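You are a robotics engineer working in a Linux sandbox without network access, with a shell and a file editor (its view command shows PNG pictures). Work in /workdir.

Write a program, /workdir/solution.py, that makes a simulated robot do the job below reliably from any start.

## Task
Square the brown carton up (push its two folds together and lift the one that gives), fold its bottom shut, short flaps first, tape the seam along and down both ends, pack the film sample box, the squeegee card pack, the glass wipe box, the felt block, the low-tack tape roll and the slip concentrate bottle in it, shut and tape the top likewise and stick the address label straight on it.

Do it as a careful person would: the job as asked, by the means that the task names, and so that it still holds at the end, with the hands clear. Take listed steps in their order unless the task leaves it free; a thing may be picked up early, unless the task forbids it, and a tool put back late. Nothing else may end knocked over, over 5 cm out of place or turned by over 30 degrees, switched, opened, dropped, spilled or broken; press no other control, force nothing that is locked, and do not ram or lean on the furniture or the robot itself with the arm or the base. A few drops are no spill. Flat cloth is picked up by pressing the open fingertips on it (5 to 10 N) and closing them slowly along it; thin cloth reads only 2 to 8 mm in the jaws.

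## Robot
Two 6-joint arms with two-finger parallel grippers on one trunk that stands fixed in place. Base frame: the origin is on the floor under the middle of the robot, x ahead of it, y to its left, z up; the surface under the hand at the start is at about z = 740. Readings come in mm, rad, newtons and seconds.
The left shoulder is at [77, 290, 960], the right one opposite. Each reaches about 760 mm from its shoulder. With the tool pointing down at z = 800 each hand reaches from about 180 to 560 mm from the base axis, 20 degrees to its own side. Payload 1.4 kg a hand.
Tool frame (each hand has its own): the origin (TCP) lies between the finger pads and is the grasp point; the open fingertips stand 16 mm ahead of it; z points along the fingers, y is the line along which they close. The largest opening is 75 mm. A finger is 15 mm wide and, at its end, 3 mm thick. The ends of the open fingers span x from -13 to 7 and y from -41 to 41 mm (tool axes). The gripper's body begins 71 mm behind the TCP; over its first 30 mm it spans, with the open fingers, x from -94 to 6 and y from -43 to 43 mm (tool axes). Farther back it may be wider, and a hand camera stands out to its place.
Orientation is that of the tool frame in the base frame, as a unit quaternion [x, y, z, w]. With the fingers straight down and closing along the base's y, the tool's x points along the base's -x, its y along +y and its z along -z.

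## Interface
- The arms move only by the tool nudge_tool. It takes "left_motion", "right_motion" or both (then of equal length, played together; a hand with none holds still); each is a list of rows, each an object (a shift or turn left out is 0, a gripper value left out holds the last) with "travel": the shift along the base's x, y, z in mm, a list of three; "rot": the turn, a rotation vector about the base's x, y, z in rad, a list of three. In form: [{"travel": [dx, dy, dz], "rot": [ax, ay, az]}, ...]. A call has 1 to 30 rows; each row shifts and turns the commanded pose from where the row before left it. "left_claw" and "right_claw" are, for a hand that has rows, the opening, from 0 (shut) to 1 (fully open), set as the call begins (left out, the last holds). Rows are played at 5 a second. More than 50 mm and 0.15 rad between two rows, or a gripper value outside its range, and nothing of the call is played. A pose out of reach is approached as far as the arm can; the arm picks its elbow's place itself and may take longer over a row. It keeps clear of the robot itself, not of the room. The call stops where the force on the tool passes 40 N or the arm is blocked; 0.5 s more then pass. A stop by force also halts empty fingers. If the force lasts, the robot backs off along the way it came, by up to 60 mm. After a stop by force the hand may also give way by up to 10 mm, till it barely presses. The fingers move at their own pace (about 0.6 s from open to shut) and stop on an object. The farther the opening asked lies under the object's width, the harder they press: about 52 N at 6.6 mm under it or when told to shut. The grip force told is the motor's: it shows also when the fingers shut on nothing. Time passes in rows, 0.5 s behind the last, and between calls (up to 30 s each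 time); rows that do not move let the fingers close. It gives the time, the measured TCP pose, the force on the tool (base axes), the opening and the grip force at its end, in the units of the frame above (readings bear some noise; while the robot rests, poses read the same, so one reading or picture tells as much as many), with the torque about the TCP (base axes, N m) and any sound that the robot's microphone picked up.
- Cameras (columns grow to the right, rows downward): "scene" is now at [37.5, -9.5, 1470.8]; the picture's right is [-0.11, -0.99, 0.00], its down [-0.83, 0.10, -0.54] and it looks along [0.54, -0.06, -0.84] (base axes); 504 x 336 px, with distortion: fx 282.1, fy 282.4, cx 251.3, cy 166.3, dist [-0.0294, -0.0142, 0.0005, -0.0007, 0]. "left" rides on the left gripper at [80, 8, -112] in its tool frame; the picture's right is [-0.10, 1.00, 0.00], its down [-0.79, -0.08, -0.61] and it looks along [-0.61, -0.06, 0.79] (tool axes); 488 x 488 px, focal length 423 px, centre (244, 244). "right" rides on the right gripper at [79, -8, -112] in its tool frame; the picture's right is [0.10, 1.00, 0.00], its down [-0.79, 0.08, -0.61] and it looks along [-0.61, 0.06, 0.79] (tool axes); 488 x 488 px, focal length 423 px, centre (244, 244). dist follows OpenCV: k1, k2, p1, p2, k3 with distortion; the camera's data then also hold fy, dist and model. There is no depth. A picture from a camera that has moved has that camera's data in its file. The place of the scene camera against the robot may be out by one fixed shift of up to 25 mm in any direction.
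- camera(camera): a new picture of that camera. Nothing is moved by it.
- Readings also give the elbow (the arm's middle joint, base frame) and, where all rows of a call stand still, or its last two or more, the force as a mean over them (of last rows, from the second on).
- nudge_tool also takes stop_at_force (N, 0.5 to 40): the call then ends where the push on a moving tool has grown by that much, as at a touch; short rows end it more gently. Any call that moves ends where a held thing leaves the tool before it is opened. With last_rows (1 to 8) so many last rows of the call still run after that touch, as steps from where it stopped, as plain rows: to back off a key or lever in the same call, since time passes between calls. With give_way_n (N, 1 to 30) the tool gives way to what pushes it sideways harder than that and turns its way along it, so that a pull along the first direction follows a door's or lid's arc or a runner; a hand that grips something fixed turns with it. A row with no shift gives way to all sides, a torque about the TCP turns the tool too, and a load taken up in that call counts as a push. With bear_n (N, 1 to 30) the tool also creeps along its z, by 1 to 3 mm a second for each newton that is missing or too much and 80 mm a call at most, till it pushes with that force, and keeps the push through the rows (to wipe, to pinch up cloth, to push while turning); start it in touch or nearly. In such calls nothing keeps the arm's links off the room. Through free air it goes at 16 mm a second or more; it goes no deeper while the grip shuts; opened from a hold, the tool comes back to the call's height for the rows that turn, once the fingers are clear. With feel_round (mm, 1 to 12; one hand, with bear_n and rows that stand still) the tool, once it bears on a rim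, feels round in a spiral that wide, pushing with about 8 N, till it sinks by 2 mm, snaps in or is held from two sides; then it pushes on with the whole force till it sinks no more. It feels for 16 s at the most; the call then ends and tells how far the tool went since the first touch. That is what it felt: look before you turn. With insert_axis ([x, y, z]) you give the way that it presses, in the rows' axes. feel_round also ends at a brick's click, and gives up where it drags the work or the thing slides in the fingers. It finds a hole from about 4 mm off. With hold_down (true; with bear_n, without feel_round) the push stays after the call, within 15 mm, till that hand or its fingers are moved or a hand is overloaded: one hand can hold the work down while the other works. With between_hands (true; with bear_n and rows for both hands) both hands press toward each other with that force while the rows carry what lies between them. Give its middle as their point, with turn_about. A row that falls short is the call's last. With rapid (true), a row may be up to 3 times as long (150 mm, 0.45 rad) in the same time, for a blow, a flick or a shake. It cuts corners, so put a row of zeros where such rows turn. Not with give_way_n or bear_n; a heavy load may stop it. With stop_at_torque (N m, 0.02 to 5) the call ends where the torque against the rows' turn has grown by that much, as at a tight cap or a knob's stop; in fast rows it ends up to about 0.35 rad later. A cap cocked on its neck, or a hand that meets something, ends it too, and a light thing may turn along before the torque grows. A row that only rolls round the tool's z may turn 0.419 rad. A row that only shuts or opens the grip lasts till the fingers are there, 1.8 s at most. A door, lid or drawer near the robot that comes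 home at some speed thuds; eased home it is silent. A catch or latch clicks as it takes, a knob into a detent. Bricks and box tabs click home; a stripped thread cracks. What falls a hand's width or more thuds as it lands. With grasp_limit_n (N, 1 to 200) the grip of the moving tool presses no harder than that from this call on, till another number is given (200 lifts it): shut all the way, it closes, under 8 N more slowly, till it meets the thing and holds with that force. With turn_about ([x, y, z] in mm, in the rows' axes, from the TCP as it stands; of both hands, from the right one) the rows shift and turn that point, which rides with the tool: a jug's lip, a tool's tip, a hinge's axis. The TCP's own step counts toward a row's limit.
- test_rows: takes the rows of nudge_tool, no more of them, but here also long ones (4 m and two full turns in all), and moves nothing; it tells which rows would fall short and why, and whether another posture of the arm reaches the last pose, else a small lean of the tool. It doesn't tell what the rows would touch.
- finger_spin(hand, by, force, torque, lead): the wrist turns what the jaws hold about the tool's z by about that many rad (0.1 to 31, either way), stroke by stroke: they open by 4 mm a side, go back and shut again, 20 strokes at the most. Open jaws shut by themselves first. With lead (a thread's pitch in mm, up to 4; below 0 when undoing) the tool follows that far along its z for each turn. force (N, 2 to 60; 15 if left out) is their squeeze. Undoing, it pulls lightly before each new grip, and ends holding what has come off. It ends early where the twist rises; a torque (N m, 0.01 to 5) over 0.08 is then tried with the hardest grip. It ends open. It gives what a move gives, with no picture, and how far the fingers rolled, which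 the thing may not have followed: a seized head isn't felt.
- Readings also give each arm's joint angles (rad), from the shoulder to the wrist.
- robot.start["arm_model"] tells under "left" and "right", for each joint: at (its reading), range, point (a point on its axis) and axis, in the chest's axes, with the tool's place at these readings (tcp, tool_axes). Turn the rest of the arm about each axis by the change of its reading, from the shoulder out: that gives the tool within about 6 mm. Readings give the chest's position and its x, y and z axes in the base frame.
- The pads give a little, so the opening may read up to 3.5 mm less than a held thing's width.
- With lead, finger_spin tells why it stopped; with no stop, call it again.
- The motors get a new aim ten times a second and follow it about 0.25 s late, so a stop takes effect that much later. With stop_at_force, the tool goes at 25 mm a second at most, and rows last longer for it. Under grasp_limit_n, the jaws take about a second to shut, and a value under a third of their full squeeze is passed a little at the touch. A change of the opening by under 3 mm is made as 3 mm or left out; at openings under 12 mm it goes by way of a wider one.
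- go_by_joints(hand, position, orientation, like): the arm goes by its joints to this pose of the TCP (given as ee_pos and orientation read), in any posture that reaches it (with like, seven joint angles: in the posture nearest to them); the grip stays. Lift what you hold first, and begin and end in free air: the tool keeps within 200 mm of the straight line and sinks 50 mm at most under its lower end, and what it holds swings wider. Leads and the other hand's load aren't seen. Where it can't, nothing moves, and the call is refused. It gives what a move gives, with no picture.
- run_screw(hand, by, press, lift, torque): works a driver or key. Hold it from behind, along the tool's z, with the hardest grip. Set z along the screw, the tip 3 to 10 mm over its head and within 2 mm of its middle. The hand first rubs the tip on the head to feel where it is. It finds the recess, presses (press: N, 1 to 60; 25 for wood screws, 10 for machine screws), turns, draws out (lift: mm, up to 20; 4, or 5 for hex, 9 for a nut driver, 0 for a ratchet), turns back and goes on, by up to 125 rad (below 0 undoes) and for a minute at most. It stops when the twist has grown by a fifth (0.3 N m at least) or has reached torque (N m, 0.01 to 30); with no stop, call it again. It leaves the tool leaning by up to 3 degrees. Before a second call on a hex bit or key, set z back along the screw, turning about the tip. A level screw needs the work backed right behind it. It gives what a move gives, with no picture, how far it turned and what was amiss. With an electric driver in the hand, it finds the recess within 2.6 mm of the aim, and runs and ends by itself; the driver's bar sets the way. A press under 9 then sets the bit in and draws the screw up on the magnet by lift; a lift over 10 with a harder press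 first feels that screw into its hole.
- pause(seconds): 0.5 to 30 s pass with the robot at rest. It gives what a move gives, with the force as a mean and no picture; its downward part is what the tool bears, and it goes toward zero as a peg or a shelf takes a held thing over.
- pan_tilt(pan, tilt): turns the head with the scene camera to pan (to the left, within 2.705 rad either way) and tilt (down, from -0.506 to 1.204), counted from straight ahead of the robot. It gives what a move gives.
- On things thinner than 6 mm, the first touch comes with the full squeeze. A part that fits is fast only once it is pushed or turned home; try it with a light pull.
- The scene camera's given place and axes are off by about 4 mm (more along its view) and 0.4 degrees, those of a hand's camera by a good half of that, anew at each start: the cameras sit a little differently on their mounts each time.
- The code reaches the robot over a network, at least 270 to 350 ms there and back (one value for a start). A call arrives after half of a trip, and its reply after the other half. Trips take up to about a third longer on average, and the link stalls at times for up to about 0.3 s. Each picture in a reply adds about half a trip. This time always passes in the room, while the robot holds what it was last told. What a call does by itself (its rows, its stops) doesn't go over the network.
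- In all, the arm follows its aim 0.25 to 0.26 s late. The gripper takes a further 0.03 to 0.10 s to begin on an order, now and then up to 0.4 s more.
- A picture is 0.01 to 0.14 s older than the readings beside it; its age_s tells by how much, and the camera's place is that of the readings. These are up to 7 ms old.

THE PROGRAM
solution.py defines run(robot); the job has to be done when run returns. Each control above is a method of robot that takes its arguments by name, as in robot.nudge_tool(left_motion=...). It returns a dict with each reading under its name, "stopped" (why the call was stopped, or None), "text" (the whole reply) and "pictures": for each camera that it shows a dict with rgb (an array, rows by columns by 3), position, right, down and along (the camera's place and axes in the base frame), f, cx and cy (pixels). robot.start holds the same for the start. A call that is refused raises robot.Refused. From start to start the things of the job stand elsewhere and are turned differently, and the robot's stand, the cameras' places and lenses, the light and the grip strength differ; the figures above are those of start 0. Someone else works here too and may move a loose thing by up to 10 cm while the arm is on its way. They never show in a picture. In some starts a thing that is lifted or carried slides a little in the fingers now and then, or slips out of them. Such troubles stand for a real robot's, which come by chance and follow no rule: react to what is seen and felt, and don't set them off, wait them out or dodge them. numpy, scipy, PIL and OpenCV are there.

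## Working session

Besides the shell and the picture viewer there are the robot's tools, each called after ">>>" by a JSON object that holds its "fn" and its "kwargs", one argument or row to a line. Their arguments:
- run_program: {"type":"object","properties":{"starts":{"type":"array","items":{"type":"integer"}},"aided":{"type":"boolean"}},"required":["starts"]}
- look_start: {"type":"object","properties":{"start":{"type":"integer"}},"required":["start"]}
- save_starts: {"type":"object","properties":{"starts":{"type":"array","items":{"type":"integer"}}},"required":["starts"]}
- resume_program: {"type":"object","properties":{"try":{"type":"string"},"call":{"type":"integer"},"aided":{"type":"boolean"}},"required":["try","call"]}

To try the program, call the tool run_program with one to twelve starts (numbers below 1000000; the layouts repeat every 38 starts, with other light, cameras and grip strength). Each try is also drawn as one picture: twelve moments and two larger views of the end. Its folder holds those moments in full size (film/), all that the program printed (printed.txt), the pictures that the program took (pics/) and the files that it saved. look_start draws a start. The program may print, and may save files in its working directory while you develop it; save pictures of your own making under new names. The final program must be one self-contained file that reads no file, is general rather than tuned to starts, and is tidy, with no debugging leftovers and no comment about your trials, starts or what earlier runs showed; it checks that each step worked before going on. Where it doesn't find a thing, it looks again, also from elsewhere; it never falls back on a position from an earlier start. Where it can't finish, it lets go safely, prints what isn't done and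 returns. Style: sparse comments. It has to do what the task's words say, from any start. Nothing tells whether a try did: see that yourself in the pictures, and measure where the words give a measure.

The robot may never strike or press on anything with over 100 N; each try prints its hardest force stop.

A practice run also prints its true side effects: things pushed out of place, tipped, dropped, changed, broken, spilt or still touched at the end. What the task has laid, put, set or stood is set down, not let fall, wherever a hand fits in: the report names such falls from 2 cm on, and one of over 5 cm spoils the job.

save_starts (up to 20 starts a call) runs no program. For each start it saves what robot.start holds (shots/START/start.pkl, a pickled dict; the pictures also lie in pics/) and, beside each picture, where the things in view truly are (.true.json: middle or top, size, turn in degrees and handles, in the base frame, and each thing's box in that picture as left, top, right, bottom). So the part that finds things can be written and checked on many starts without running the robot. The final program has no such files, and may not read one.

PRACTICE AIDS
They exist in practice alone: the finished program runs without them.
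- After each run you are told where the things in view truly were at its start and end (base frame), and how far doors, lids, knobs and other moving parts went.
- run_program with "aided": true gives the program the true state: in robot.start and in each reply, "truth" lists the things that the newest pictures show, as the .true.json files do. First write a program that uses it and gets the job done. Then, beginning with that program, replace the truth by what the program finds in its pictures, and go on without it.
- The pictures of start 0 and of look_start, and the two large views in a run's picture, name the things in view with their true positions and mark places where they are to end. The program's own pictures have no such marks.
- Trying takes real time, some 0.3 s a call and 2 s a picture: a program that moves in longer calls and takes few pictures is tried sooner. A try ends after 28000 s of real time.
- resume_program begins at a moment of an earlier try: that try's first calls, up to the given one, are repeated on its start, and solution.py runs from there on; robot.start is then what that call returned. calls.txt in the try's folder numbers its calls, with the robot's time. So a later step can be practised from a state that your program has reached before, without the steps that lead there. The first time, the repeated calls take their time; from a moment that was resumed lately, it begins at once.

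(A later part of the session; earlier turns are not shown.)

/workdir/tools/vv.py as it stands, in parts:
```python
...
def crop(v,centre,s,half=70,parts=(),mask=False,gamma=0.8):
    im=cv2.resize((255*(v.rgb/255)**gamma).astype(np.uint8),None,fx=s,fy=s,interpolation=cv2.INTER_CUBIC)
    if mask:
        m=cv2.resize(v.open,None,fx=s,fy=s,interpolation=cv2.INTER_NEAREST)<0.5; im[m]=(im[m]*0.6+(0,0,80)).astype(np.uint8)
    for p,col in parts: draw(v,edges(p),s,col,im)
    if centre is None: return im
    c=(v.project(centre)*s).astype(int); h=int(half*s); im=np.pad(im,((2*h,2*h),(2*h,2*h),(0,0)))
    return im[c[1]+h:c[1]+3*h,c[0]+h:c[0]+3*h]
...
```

>>> {"fn": "run_program", "kwargs": {
  "starts": [264,277,271,240,241,242,244,245,246,248],
  "aided": false
}}

```text
start 264: the program ran to its end; ended at 1785 s after 886 calls; force stops 1, the hardest at 40 N; side effects: none; picture: runs/107_start264/film.png
truly, at the start (base frame, mm): brown carton middle [445.0, 85.0, 742.0], turned -90.0 degrees; film sample box middle [647.0, 355.0, 758.0], turned 48.0 degrees; brown carton inside top [400.0, 85.0, 818.0], turned -90.0 degrees; squeegee card pack middle [452.0, 498.0, 749.0], turned -167.0 degrees; glass wipe box middle [652.0, 49.0, 754.0], turned 52.0 degrees; felt block middle [634.0, 173.0, 752.0], turned 45.0 degrees; low-tack tape roll middle [338.0, 387.0, 749.0], turned 123.0 degrees; slip concentrate bottle middle [537.0, 343.0, 775.0], turned -60.0 degrees; address label middle [630.0, -235.0, 815.0], turned -90.0 degrees; brown carton back bottom flap middle [356.0, -65.0, 751.0], turned to 0.0 degrees (shut 90.0, open 0.0); brown carton left bottom flap middle [360.0, 120.0, 748.0], turned to 0.0 degrees (shut 90.0, open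 0.0); brown carton front bottom flap middle [356.0, 85.0, 742.0], turned to 0.0 degrees (shut 90.0, open 0.0); brown carton back wall middle [445.0, -65.0, 751.0], turned to 178.0 degrees (shut 90.0, open 0.0); brown carton left wall middle [445.0, 120.0, 748.0], turned to 2.0 degrees (shut 90.0, open 0.0); brown carton left top flap middle [530.0, 120.0, 748.0], turned to 0.0 degrees (shut 90.0, open 0.0); brown carton back top flap middle [534.0, -65.0, 751.0], turned to 0.0 degrees (shut 90.0, open 0.0)
truly, at the end (base frame, mm): brown carton middle [435.0, 30.0, 792.0], turned -19.0 degrees; address label middle [394.0, -69.0, 845.0], turned -110.0 degrees; red tape gun middle [470.0, -348.0, 769.0], turned 2.0 degrees
truly, parts that move: brown carton back bottom flap turns from 90 (shut) to 0 (open) degrees: 0 at the start, -18 to 90.4 on the way, 90 at the end; brown carton left bottom flap turns from 90 (shut) to 0 (open) degrees: 0 at the start, -1.3 to 98.6 on the way, 89.7 at the end; brown carton front bottom flap turns from 90 (shut) to 0 (open) degrees: 0 at the start, 0 to 90.6 on the way, 90 at the end; brown carton back wall turns from 90 (shut) to 0 (open) degrees: 178 at the start, 45 to 178 on the way, 91.7 at the end; brown carton left wall turns from 90 (shut) to 0 (open) degrees: 2 at the start, 2 to 135 on the way, 88.3 at the end; brown carton left top flap turns from 90 (shut) to 0 (open) degrees: 0 at the start, -1.5 to 110.3 on the way, 89.9 at the end; brown carton back top flap turns from 90 (shut) to 0 (open) degrees: 0 at the start, -1.3 to 90.4 on the way, 90.2 at the end; brown carton front top flap turns from 90 (shut) to 0 (open) degrees: 0 at the start, -11.5 to 90.3 on the way, 90.2 at the end
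squeegee card pack: a thing slipped out of the left hand
fold and tape the top: the tape has not taken
The carton is packed, taped and labelled.

start 277: the program ran to its end; ended at 1605 s after 780 calls; force stops 0; side effects: none; picture: runs/107_start277/film.png
truly, at the start (base frame, mm): brown carton middle [411.0, -42.0, 742.0], turned -83.0 degrees; film sample box middle [509.0, 253.0, 758.0], turned -175.0 degrees; brown carton inside top [366.0, -47.0, 818.0], turned -83.0 degrees; squeegee card pack middle [288.0, 200.0, 749.0], turned 98.0 degrees; glass wipe box middle [468.0, 378.0, 754.0], turned -30.0 degrees; felt block middle [410.0, 144.0, 752.0], turned -54.0 degrees; low-tack tape roll middle [366.0, 309.0, 749.0], turned 70.0 degrees; slip concentrate bottle middle [607.0, -12.0, 775.0], turned 176.0 degrees; address label middle [611.0, -419.0, 815.0], turned -88.0 degrees; brown carton back bottom flap middle [340.0, -201.0, 751.0], turned to 0.0 degrees (shut 90.0, open 0.0); brown carton front bottom flap middle [322.0, -53.0, 742.0], turned to 0.0 degrees (shut 90.0, open 0.0); brown carton left bottom flap middle [322.0, -17.0, 748.0], turned to 0.0 degrees (shut 90.0, open 0.0); brown carton back wall middle [428.0, -191.0, 751.0], turned to 178.0 degrees (shut 90.0, open 0.0); brown carton left wall middle [407.0, -8.0, 748.0], turned to 2.0 degrees (shut 90.0, open 0.0); brown carton back top flap middle [516.0, -181.0, 751.0], turned to 0.0 degrees (shut 90.0, open 0.0); brown carton front top flap middle [499.0, -32.0, 742.0], turned to 0.0 degrees (shut 90.0, open 0.0)
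truly, at the end (base frame, mm): brown carton middle [476.0, -26.0, 792.0], turned -40.0 degrees; address label middle [410.0, -109.0, 845.0], turned -131.0 degrees; red tape gun middle [410.0, -485.0, 769.0], turned 7.0 degrees; brown carton back wall middle [379.0, -146.0, 792.0], turned to 91.7 degrees (shut 90.0, open 0.0); brown carton back top flap middle [404.0, -117.0, 843.0], turned to 90.1 degrees (shut 90.0, open 0.0)
truly, parts that move: brown carton back bottom flap turns from 90 (shut) to 0 (open) degrees: 0 at the start, -16.2 to 90.4 on the way, 90 at the end; brown carton front bottom flap turns from 90 (shut) to 0 (open) degrees: 0 at the start, 0 to 90.7 on the way, 90 at the end; brown carton left bottom flap turns from 90 (shut) to 0 (open) degrees: 0 at the start, -0.8 to 101.6 on the way, 89.7 at the end; brown carton back wall turns from 90 (shut) to 0 (open) degrees: 178 at the start, 45 to 178 on the way, 91.7 at the end; brown carton left wall turns from 90 (shut) to 0 (open) degrees: 2 at the start, 2 to 135 on the way, 88.3 at the end; brown carton back top flap turns from 90 (shut) to 0 (open) degrees: 0 at the start, 0 to 90.4 on the way, 90.1 at the end; brown carton front top flap turns from 90 (shut) to 0 (open) degrees: 0 at the start, -14.9 to 90.3 on the way, 90.2 at the end; brown carton left top flap turns from 90 (shut) to 0 (open) degrees: 0 at the start, -1.4 to 107.1 on the way, 89.9 at the end
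The carton is packed, taped and labelled.

start 271: the program ran to its end; ended at 1599 s after 782 calls; force stops 0; side effects: none; picture: runs/107_start271/film.png
truly, at the start (base frame, mm): brown carton middle [345.0, -65.0, 742.0], turned -90.0 degrees; film sample box middle [461.0, 288.0, 758.0], turned -123.0 degrees; brown carton inside top [300.0, -65.0, 818.0], turned -90.0 degrees; squeegee card pack middle [600.0, 233.0, 749.0], turned 119.0 degrees; glass wipe box middle [242.0, 185.0, 754.0], turned -163.0 degrees; felt block middle [354.0, 253.0, 752.0], turned 131.0 degrees; low-tack tape roll middle [409.0, 97.0, 749.0], turned 161.0 degrees; slip concentrate bottle middle [243.0, 292.0, 775.0], turned -102.0 degrees; address label middle [530.0, -385.0, 815.0], turned -90.0 degrees; brown carton left bottom flap middle [260.0, -30.0, 748.0], turned to 0.0 degrees (shut 90.0, open 0.0); brown carton front bottom flap middle [256.0, -65.0, 742.0], turned to 0.0 degrees (shut 90.0, open 0.0); brown carton left wall middle [345.0, -30.0, 748.0], turned to 2.0 degrees (shut 90.0, open 0.0); brown carton back bottom flap middle [256.0, -215.0, 751.0], turned to 0.0 degrees (shut 90.0, open 0.0); brown carton back wall middle [345.0, -215.0, 751.0], turned to 178.0 degrees (shut 90.0, open 0.0); brown carton left top flap middle [430.0, -30.0, 748.0], turned to 0.0 degrees (shut 90.0, open 0.0); brown carton front top flap middle [434.0, -65.0, 742.0], turned to 0.0 degrees (shut 90.0, open 0.0)
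truly, at the end (base frame, mm): brown carton middle [466.0, -22.0, 792.0], turned -40.0 degrees; address label middle [399.0, -104.0, 845.0], turned -132.0 degrees; red tape gun middle [369.0, -494.0, 769.0], turned 1.0 degrees; brown carton back wall middle [368.0, -141.0, 792.0], turned to 91.3 degrees (shut 90.0, open 0.0); label feeder middle [556.0, -385.0, 777.0], turned -90.0 degrees; brown carton back top flap middle [393.0, -112.0, 843.0], turned to 90.2 degrees (shut 90.0, open 0.0)
truly, parts that move: brown carton left bottom flap turns from 90 (shut) to 0 (open) degrees: 0 at the start, -0.7 to 100.5 on the way, 89.7 at the end; brown carton front bottom flap turns from 90 (shut) to 0 (open) degrees: 0 at the start, -0.1 to 90.8 on the way, 90 at the end; brown carton left wall turns from 90 (shut) to 0 (open) degrees: 2 at the start, 2 to 135 on the way, 88.7 at the end; brown carton back bottom flap turns from 90 (shut) to 0 (open) degrees: 0 at the start, -17.2 to 90.4 on the way, 90 at the end; brown carton back wall turns from 90 (shut) to 0 (open) degrees: 178 at the start, 45 to 178 on the way, 91.3 at the end; brown carton left top flap turns from 90 (shut) to 0 (open) degrees: 0 at the start, -1.3 to 109.3 on the way, 89.9 at the end; brown carton front top flap turns from 90 (shut) to 0 (open) degrees: 0 at the start, -15.4 to 90.3 on the way, 90.2 at the end; brown carton back top flap turns from 90 (shut) to 0 (open) degrees: 0 at the start, 0 to 90.3 on the way, 90.2 at the end
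fold and tape the top: the roller has left its track
The carton is packed, taped and labelled.

start 240: the program ran to its end; ended at 1533 s after 730 calls; force stops 0; side effects: none; picture: runs/107_start240/film.png
truly, at the start (base frame, mm): brown carton middle [328.0, -28.0, 742.0], turned -77.0 degrees; film sample box middle [384.0, 212.0, 758.0], turned 1.0 degrees; brown carton inside top [285.0, -37.0, 818.0], turned -77.0 degrees; squeegee card pack middle [412.0, 319.0, 749.0], turned -133.0 degrees; glass wipe box middle [565.0, 246.0, 754.0], turned -33.0 degrees; felt block middle [503.0, 91.0, 752.0], turned 63.0 degrees; low-tack tape roll middle [306.0, 337.0, 749.0], turned 20.0 degrees; slip concentrate bottle middle [415.0, 436.0, 775.0], turned -40.0 degrees; address label middle [565.0, -320.0, 815.0], turned -88.0 degrees; brown carton left bottom flap middle [238.0, -12.0, 748.0], turned to 0.0 degrees (shut 90.0, open 0.0); brown carton front bottom flap middle [242.0, -47.0, 742.0], turned to 0.0 degrees (shut 90.0, open 0.0); brown carton left wall middle [320.0, 7.0, 748.0], turned to 2.0 degrees (shut 90.0, open 0.0); brown carton back bottom flap middle [275.0, -193.0, 751.0], turned to 0.0 degrees (shut 90.0, open 0.0); brown carton left top flap middle [403.0, 25.0, 748.0], turned to 0.0 degrees (shut 90.0, open 0.0); brown carton front top flap middle [415.0, -8.0, 742.0], turned to 0.0 degrees (shut 90.0, open 0.0); brown carton back wall middle [361.0, -174.0, 751.0], turned to 178.0 degrees (shut 90.0, open 0.0)
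truly, at the end (base frame, mm): brown carton middle [454.0, -9.0, 792.0], turned -40.0 degrees; address label middle [393.0, -93.0, 845.0], turned -130.0 degrees; red tape gun middle [427.0, -488.0, 769.0], turned -4.0 degrees; brown carton back wall middle [356.0, -127.0, 792.0], turned to 90.5 degrees (shut 90.0, open 0.0); brown carton back top flap middle [380.0, -98.0, 843.0], turned to 90.2 degrees (shut 90.0, open 0.0)
truly, parts that move: brown carton left bottom flap turns from 90 (shut) to 0 (open) degrees: 0 at the start, -1.1 to 105.5 on the way, 89.7 at the end; brown carton front bottom flap turns from 90 (shut) to 0 (open) degrees: 0 at the start, -0.1 to 90.6 on the way, 90 at the end; brown carton left wall turns from 90 (shut) to 0 (open) degrees: 2 at the start, 2 to 135 on the way, 89.5 at the end; brown carton back bottom flap turns from 90 (shut) to 0 (open) degrees: 0 at the start, -17.2 to 90.4 on the way, 90 at the end; brown carton left top flap turns from 90 (shut) to 0 (open) degrees: 0 at the start, -1.5 to 102.1 on the way, 89.9 at the end; brown carton front top flap turns from 90 (shut) to 0 (open) degrees: 0 at the start, -14.9 to 90.3 on the way, 90.2 at the end; brown carton back wall turns from 90 (shut) to 0 (open) degrees: 178 at the start, 45 to 178 on the way, 90.5 at the end; brown carton back top flap turns from 90 (shut) to 0 (open) degrees: 0 at the start, 0 to 90.3 on the way, 90.2 at the end
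The carton is packed, taped and labelled.

start 241: the program ran to its end; ended at 1632 s after 789 calls; force stops 0; side effects: none; picture: runs/107_start241/film.png
truly, at the start (base frame, mm): brown carton middle [395.0, -4.0, 742.0], turned -56.0 degrees; film sample box middle [476.0, 229.0, 758.0], turned 13.0 degrees; brown carton inside top [358.0, -29.0, 818.0], turned -56.0 degrees; squeegee card pack middle [590.0, 26.0, 749.0], turned -2.0 degrees; glass wipe box middle [387.0, 476.0, 754.0], turned 11.0 degrees; felt block middle [286.0, 188.0, 752.0], turned -119.0 degrees; low-tack tape roll middle [388.0, 324.0, 749.0], turned 74.0 degrees; slip concentrate bottle middle [557.0, 121.0, 775.0], turned 156.0 degrees; brown carton left bottom flap middle [305.0, -22.0, 748.0], turned to 0.0 degrees (shut 90.0, open 0.0); brown carton front bottom flap middle [321.0, -53.0, 742.0], turned to 0.0 degrees (shut 90.0, open 0.0); brown carton left wall middle [375.0, 25.0, 748.0], turned to 2.0 degrees (shut 90.0, open 0.0); brown carton back bottom flap middle [404.0, -178.0, 751.0], turned to 0.0 degrees (shut 90.0, open 0.0); brown carton left top flap middle [446.0, 72.0, 748.0], turned to 0.0 degrees (shut 90.0, open 0.0); brown carton back wall middle [478.0, -129.0, 751.0], turned to 178.0 degrees (shut 90.0, open 0.0); brown carton front top flap middle [469.0, 45.0, 742.0], turned to 0.0 degrees (shut 90.0, open 0.0); brown carton back top flap middle [552.0, -79.0, 751.0], turned to 0.0 degrees (shut 90.0, open 0.0)
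truly, at the end (base frame, mm): brown carton middle [451.0, 28.0, 792.0], turned -31.0 degrees; address label middle [400.0, -64.0, 845.0], turned -122.0 degrees; red tape gun middle [409.0, -420.0, 769.0], turned -4.0 degrees
truly, parts that move: brown carton left bottom flap turns from 90 (shut) to 0 (open) degrees: 0 at the start, 0 to 111 on the way, 89.7 at the end; brown carton front bottom flap turns from 90 (shut) to 0 (open) degrees: 0 at the start, 0 to 90.4 on the way, 90 at the end; brown carton left wall turns from 90 (shut) to 0 (open) degrees: 2 at the start, 2 to 135 on the way, 89.6 at the end; brown carton back bottom flap turns from 90 (shut) to 0 (open) degrees: 0 at the start, -16 to 90.3 on the way, 90 at the end; brown carton left top flap turns from 90 (shut) to 0 (open) degrees: 0 at the start, 0 to 121.9 on the way, 89.9 at the end; brown carton back wall turns from 90 (shut) to 0 (open) degrees: 178 at the start, 45 to 178 on the way, 90.4 at the end; brown carton front top flap turns from 90 (shut) to 0 (open) degrees: 0 at the start, -14.5 to 90.3 on the way, 90.2 at the end; brown carton back top flap turns from 90 (shut) to 0 (open) degrees: 0 at the start, 0 to 90.4 on the way, 90.1 at the end
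The carton is packed, taped and labelled.

start 242: the program ran to its end; ended at 1695 s after 831 calls; force stops 0; side effects: none; picture: runs/107_start242/film.png
truly, at the start (base frame, mm): brown carton middle [389.0, -88.0, 742.0], turned -114.0 degrees; film sample box middle [457.0, 219.0, 758.0], turned -28.0 degrees; brown carton inside top [348.0, -70.0, 818.0], turned -114.0 degrees; squeegee card pack middle [382.0, 101.0, 749.0], turned 79.0 degrees; glass wipe box middle [278.0, 104.0, 754.0], turned -86.0 degrees; felt block middle [234.0, 199.0, 752.0], turned -89.0 degrees; low-tack tape roll middle [316.0, 255.0, 749.0], turned 70.0 degrees; slip concentrate bottle middle [536.0, 46.0, 775.0], turned -33.0 degrees; address label middle [589.0, -400.0, 815.0], turned -104.0 degrees; brown carton back bottom flap middle [248.0, -189.0, 751.0], turned to 0.0 degrees (shut 90.0, open 0.0); brown carton front bottom flap middle [307.0, -52.0, 742.0], turned to 0.0 degrees (shut 90.0, open 0.0); brown carton back wall middle [329.0, -225.0, 751.0], turned to 178.0 degrees (shut 90.0, open 0.0); brown carton left bottom flap middle [325.0, -21.0, 748.0], turned to 0.0 degrees (shut 90.0, open 0.0); brown carton left wall middle [403.0, -55.0, 748.0], turned to 2.0 degrees (shut 90.0, open 0.0); brown carton back top flap middle [410.0, -260.0, 751.0], turned to 0.0 degrees (shut 90.0, open 0.0); brown carton front top flap middle [470.0, -123.0, 742.0], turned to 0.0 degrees (shut 90.0, open 0.0)
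truly, at the end (base frame, mm): address label middle [397.0, -118.0, 845.0], turned -127.0 degrees; red tape gun middle [359.0, -515.0, 769.0], turned 20.0 degrees; brown carton back wall middle [367.0, -153.0, 792.0], turned to 90.3 degrees (shut 90.0, open 0.0); brown carton back top flap middle [390.0, -123.0, 843.0], turned to 90.2 degrees (shut 90.0, open 0.0)
truly, parts that move: brown carton back bottom flap turns from 90 (shut) to 0 (open) degrees: 0 at the start, -16.6 to 90.3 on the way, 90.1 at the end; brown carton front bottom flap turns from 90 (shut) to 0 (open) degrees: 0 at the start, -0.9 to 90.7 on the way, 89.9 at the end; brown carton back wall turns from 90 (shut) to 0 (open) degrees: 178 at the start, 45 to 178 on the way, 90.3 at the end; brown carton left bottom flap turns from 90 (shut) to 0 (open) degrees: 0 at the start, -0.3 to 100.5 on the way, 89.7 at the end; brown carton left wall turns from 90 (shut) to 0 (open) degrees: 2 at the start, 2 to 135 on the way, 89.7 at the end; brown carton back top flap turns from 90 (shut) to 0 (open) degrees: 0 at the start, 0 to 90.4 on the way, 90.2 at the end; brown carton front top flap turns from 90 (shut) to 0 (open) degrees: 0 at the start, -15.9 to 90.3 on the way, 90.2 at the end; brown carton left top flap turns from 90 (shut) to 0 (open) degrees: 0 at the start, -0.3 to 94.8 on the way, 89.9 at the end
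fold and tape the bottom: found no way to fold a short bottom flap
fold and tape the bottom: found no way to fold a short bottom flap
fold and tape the bottom: found no way to fold a short bottom flap
low-tack tape roll: a thing slipped out of the left hand
fold and tape the top: the tape has not taken
fold and tape the top: the tape has not taken
The carton is packed, taped and labelled.

start 244: the program ran to its end; ended at 1963 s after 1007 calls; force stops 1, the hardest at 40 N; side effects: none; picture: runs/107_start244/film.png
truly, at the start (base frame, mm): brown carton middle [474.0, -123.0, 742.0], turned -81.0 degrees; film sample box middle [720.0, 128.0, 758.0], turned 99.0 degrees; brown carton inside top [430.0, -131.0, 818.0], turned -81.0 degrees; squeegee card pack middle [642.0, 306.0, 749.0], turned 59.0 degrees; glass wipe box middle [584.0, 155.0, 754.0], turned -64.0 degrees; felt block middle [614.0, 61.0, 752.0], turned 5.0 degrees; low-tack tape roll middle [456.0, 206.0, 749.0], turned 44.0 degrees; slip concentrate bottle middle [510.0, 68.0, 775.0], turned 109.0 degrees; brown carton front bottom flap middle [386.0, -138.0, 742.0], turned to 0.0 degrees (shut 90.0, open 0.0); brown carton back bottom flap middle [410.0, -286.0, 751.0], turned to 0.0 degrees (shut 90.0, open 0.0); brown carton left bottom flap middle [384.0, -103.0, 748.0], turned to 0.0 degrees (shut 90.0, open 0.0); brown carton back wall middle [498.0, -271.0, 751.0], turned to 178.0 degrees (shut 90.0, open 0.0); brown carton left wall middle [468.0, -89.0, 748.0], turned to 2.0 degrees (shut 90.0, open 0.0); brown carton front top flap middle [561.0, -109.0, 742.0], turned to 0.0 degrees (shut 90.0, open 0.0); brown carton back top flap middle [585.0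, -257.0, 751.0], turned to 0.0 degrees (shut 90.0, open 0.0); brown carton left top flap middle [552.0, -75.0, 748.0], turned to 0.0 degrees (shut 90.0, open 0.0)
truly, at the end (base frame, mm): brown carton middle [537.0, 2.0, 792.0], turned -29.0 degrees; address label middle [485.0, -93.0, 845.0], turned -119.0 degrees
truly, parts that move: brown carton front bottom flap turns from 90 (shut) to 0 (open) degrees: 0 at the start, -0.4 to 91.1 on the way, 90 at the end; brown carton back bottom flap turns from 90 (shut) to 0 (open) degrees: 0 at the start, -8.9 to 90.4 on the way, 90.1 at the end; brown carton left bottom flap turns from 90 (shut) to 0 (open) degrees: 0 at the start, -1.5 to 107.5 on the way, 89.8 at the end; brown carton back wall turns from 90 (shut) to 0 (open) degrees: 178 at the start, 45 to 178 on the way, 88.4 at the end; brown carton left wall turns from 90 (shut) to 0 (open) degrees: 2 at the start, 2 to 135 on the way, 91.6 at the end; brown carton front top flap turns from 90 (shut) to 0 (open) degrees: 0 at the start, -7.3 to 90.3 on the way, 90.2 at the end; brown carton back top flap turns from 90 (shut) to 0 (open) degrees: 0 at the start, -0.6 to 90.3 on the way, 90 at the end; brown carton left top flap turns from 90 (shut) to 0 (open) degrees: 0 at the start, -0.1 to 121.4 on the way, 89.9 at the end
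fold and tape the bottom: found no way to hold the carton
film sample box: could not take the film sample box
The carton is packed, taped and labelled.

start 245: the program ran to its end; ended at 1746 s after 818 calls; force stops 0; side effects: none; picture: runs/107_start245/film.png
truly, at the start (base frame, mm): brown carton middle [482.0, 128.0, 742.0], turned -68.0 degrees; film sample box middle [692.0, 448.0, 758.0], turned -117.0 degrees; brown carton inside top [440.0, 111.0, 818.0], turned -68.0 degrees; glass wipe box middle [690.0, 181.0, 754.0], turned 139.0 degrees; felt block middle [394.0, 371.0, 752.0], turned 108.0 degrees; low-tack tape roll middle [530.0, 313.0, 749.0], turned -69.0 degrees; slip concentrate bottle middle [521.0, 408.0, 775.0], turned 70.0 degrees; brown carton front bottom flap middle [400.0, 94.0, 742.0], turned to 0.0 degrees (shut 90.0, open 0.0); brown carton left bottom flap middle [390.0, 128.0, 748.0], turned to 0.0 degrees (shut 90.0, open 0.0); brown carton back bottom flap middle [456.0, -45.0, 751.0], turned to 0.0 degrees (shut 90.0, open 0.0); brown carton right bottom flap middle [473.0, -76.0, 744.0], turned to -0.0 degrees (shut 90.0, open 0.0); brown carton left wall middle [468.0, 160.0, 748.0], turned to 2.0 degrees (shut 90.0, open 0.0); brown carton back wall middle [539.0, -11.0, 751.0], turned to 178.0 degrees (shut 90.0, open 0.0); brown carton left top flap middle [547.0, 192.0, 748.0], turned to 0.0 degrees (shut 90.0, open 0.0); brown carton front top flap middle [564.0, 161.0, 742.0], turned to 0.0 degrees (shut 90.0, open 0.0); brown carton back top flap middle [621.0, 23.0, 751.0], turned to 0.0 degrees (shut 90.0, open 0.0)
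truly, at the end (base frame, mm): brown carton middle [501.0, 31.0, 792.0], turned -29.0 degrees; address label middle [453.0, -63.0, 845.0], turned -120.0 degrees; red tape gun middle [512.0, -350.0, 769.0], turned 13.0 degrees
truly, parts that move: brown carton front bottom flap turns from 90 (shut) to 0 (open) degrees: 0 at the start, 0 to 91 on the way, 90 at the end; brown carton left bottom flap turns from 90 (shut) to 0 (open) degrees: 0 at the start, -1 to 108.8 on the way, 89.7 at the end; brown carton back bottom flap turns from 90 (shut) to 0 (open) degrees: 0 at the start, -16.5 to 90.3 on the way, 90 at the end; brown carton right bottom flap turns from 90 (shut) to 0 (open) degrees: -0 at the start, -0.4 to 158.3 on the way, 89.7 at the end; brown carton left wall turns from 90 (shut) to 0 (open) degrees: 2 at the start, 2 to 135 on the way, 88.9 at the end; brown carton back wall turns from 90 (shut) to 0 (open) degrees: 178 at the start, 45 to 178 on the way, 91.1 at the end; brown carton left top flap turns from 90 (shut) to 0 (open) degrees: 0 at the start, -1.2 to 101.5 on the way, 89.9 at the end; brown carton front top flap turns from 90 (shut) to 0 (open) degrees: 0 at the start, -11.9 to 90.3 on the way, 90.2 at the end
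low-tack tape roll: the low-tack tape roll has not got down to its place
low-tack tape roll: the low-tack tape roll has not got down to its place
low-tack tape roll: the low-tack tape roll has not got down to its place
The carton is packed, taped and labelled.

start 246: the program ran to its end; ended at 1943 s after 963 calls; force stops 1, the hardest at 40 N; side effects: none; picture: runs/107_start246/film.png
truly, at the start (base frame, mm): brown carton middle [433.0, 12.0, 742.0], turned -114.0 degrees; film sample box middle [458.0, 237.0, 758.0], turned -14.0 degrees; brown carton inside top [392.0, 30.0, 818.0], turned -114.0 degrees; squeegee card pack middle [604.0, 163.0, 749.0], turned 40.0 degrees; glass wipe box middle [275.0, 177.0, 754.0], turned -76.0 degrees; felt block middle [290.0, 344.0, 752.0], turned 151.0 degrees; low-tack tape roll middle [477.0, 384.0, 749.0], turned -163.0 degrees; slip concentrate bottle middle [584.0, 265.0, 775.0], turned -125.0 degrees; address label middle [563.0, -247.0, 815.0], turned -93.0 degrees; brown carton back bottom flap middle [291.0, -89.0, 751.0], turned to 0.0 degrees (shut 90.0, open 0.0); brown carton back wall middle [372.0, -125.0, 751.0], turned to 178.0 degrees (shut 90.0, open 0.0); brown carton front bottom flap middle [352.0, 48.0, 742.0], turned to 0.0 degrees (shut 90.0, open 0.0); brown carton left bottom flap middle [369.0, 78.0, 748.0], turned to 0.0 degrees (shut 90.0, open 0.0); brown carton left wall middle [447.0, 44.0, 748.0], turned to 2.0 degrees (shut 90.0, open 0.0); brown carton back top flap middle [454.0, -161.0, 751.0], turned to 0.0 degrees (shut 90.0, open 0.0); brown carton front top flap middle [514.0, -24.0, 742.0], turned to 0.0 degrees (shut 90.0, open 0.0)
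truly, at the end (base frame, mm): brown carton middle [478.0, 24.0, 792.0], turned -30.0 degrees; address label middle [416.0, -67.0, 845.0], turned -119.0 degrees; red tape gun middle [453.0, -402.0, 769.0], turned 0.0 degrees
truly, parts that move: brown carton back bottom flap turns from 90 (shut) to 0 (open) degrees: 0 at the start, -15.2 to 90.3 on the way, 89.9 at the end; brown carton back wall turns from 90 (shut) to 0 (open) degrees: 178 at the start, 45 to 178 on the way, 90 at the end; brown carton front bottom flap turns from 90 (shut) to 0 (open) degrees: 0 at the start, -0.5 to 90.6 on the way, 90 at the end; brown carton left bottom flap turns from 90 (shut) to 0 (open) degrees: 0 at the start, -1.6 to 99 on the way, 89.7 at the end; brown carton left wall turns from 90 (shut) to 0 (open) degrees: 2 at the start, 2 to 135 on the way, 90 at the end; brown carton back top flap turns from 90 (shut) to 0 (open) degrees: 0 at the start, -1 to 90.6 on the way, 90.1 at the end; brown carton front top flap turns from 90 (shut) to 0 (open) degrees: 0 at the start, -13.8 to 90.3 on the way, 90.2 at the end; brown carton left top flap turns from 90 (shut) to 0 (open) degrees: 0 at the start, -0.5 to 94.2 on the way, 89.9 at the end
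fold and tape the top: the tape has not taken
The carton is packed, taped and labelled.

start 248: the program ran to its end; ended at 1817 s after 880 calls; force stops 0; side effects: none; picture: runs/107_start248/film.png
truly, at the start (base frame, mm): brown carton middle [395.0, -65.0, 742.0], turned -90.0 degrees; film sample box middle [451.0, 215.0, 758.0], turned -140.0 degrees; brown carton inside top [350.0, -65.0, 818.0], turned -90.0 degrees; squeegee card pack middle [572.0, -13.0, 749.0], turned -180.0 degrees; glass wipe box middle [336.0, 232.0, 754.0], turned -4.0 degrees; felt block middle [269.0, 100.0, 752.0], turned -35.0 degrees; low-tack tape roll middle [486.0, 324.0, 749.0], turned -150.0 degrees; slip concentrate bottle middle [400.0, 123.0, 775.0], turned -12.0 degrees; address label middle [580.0, -385.0, 815.0], turned -90.0 degrees; brown carton front bottom flap middle [306.0, -65.0, 742.0], turned to 0.0 degrees (shut 90.0, open 0.0); brown carton left bottom flap middle [310.0, -30.0, 748.0], turned to 0.0 degrees (shut 90.0, open 0.0); brown carton back bottom flap middle [306.0, -215.0, 751.0], turned to 0.0 degrees (shut 90.0, open 0.0); brown carton left wall middle [395.0, -30.0, 748.0], turned to 2.0 degrees (shut 90.0, open 0.0); brown carton back wall middle [395.0, -215.0, 751.0], turned to 178.0 degrees (shut 90.0, open 0.0); brown carton front top flap middle [484.0, -65.0, 742.0], turned to 0.0 degrees (shut 90.0, open 0.0); brown carton left top flap middle [480.0, -30.0, 748.0], turned to 0.0 degrees (shut 90.0, open 0.0)
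truly, at the end (base frame, mm): address label middle [394.0, -124.0, 845.0], turned -129.0 degrees; red tape gun middle [434.0, -500.0, 769.0], turned 1.0 degrees; brown carton back wall middle [354.0, -161.0, 792.0], turned to 90.3 degrees (shut 90.0, open 0.0); brown carton back top flap middle [378.0, -131.0, 843.0], turned to 90.1 degrees (shut 90.0, open 0.0); brown carton right top flap middle [460.0, -147.0, 839.0], turned to 89.9 degrees (shut 90.0, open 0.0)
truly, parts that move: brown carton front bottom flap turns from 90 (shut) to 0 (open) degrees: 0 at the start, 0 to 90.7 on the way, 90 at the end; brown carton left bottom flap turns from 90 (shut) to 0 (open) degrees: 0 at the start, -1.3 to 96.1 on the way, 89.7 at the end; brown carton back bottom flap turns from 90 (shut) to 0 (open) degrees: 0 at the start, -18 to 90.4 on the way, 90 at the end; brown carton left wall turns from 90 (shut) to 0 (open) degrees: 2 at the start, 2 to 135 on the way, 89.7 at the end; brown carton back wall turns from 90 (shut) to 0 (open) degrees: 178 at the start, 45 to 178 on the way, 90.3 at the end; brown carton front top flap turns from 90 (shut) to 0 (open) degrees: 0 at the start, -14.9 to 90.3 on the way, 90.2 at the end; brown carton left top flap turns from 90 (shut) to 0 (open) degrees: 0 at the start, -1 to 101.1 on the way, 89.9 at the end; brown carton back top flap turns from 90 (shut) to 0 (open) degrees: 0 at the start, 0 to 90.4 on the way, 90.1 at the end
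fold and tape the bottom: the tape gun has turned in the fingers
fold and tape the bottom: the tape has not taken
The carton is packed, taped and labelled.
```

```bash
cd /workdir; cmp solution.py bak/final_ctx21c.py && echo same; python3 - <<'E'
from PIL import Image, ImageDraw
W=Image.new('RGB',(1600,900))
for i,s in enumerate([264,277,271,240,241,242,244,245,246,248]):
    im=Image.open(f'runs/107_start{s}/film.png').convert('RGB').crop((120,620,620,960)).resize((400,272),Image.LANCZOS)
    ImageDraw.Draw(im).text((3,3),str(s),fill='white'); W.paste(im,(i%4*400,i//4*300))
W.save('v/a.png')
E
```

```text
same
```

View /workdir/v/a.png

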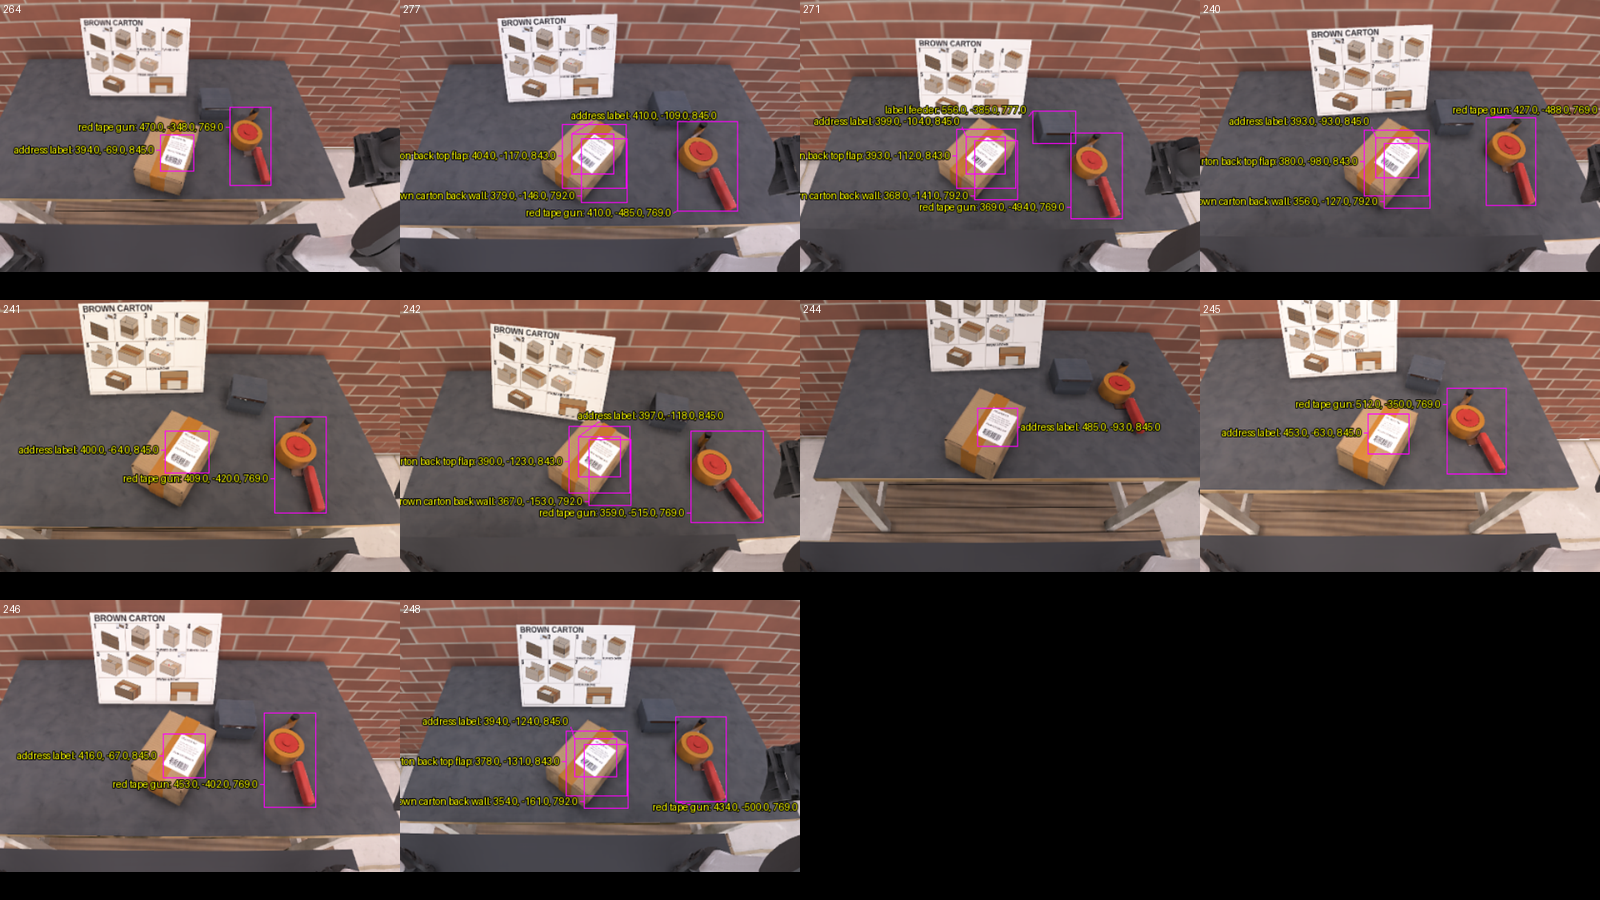

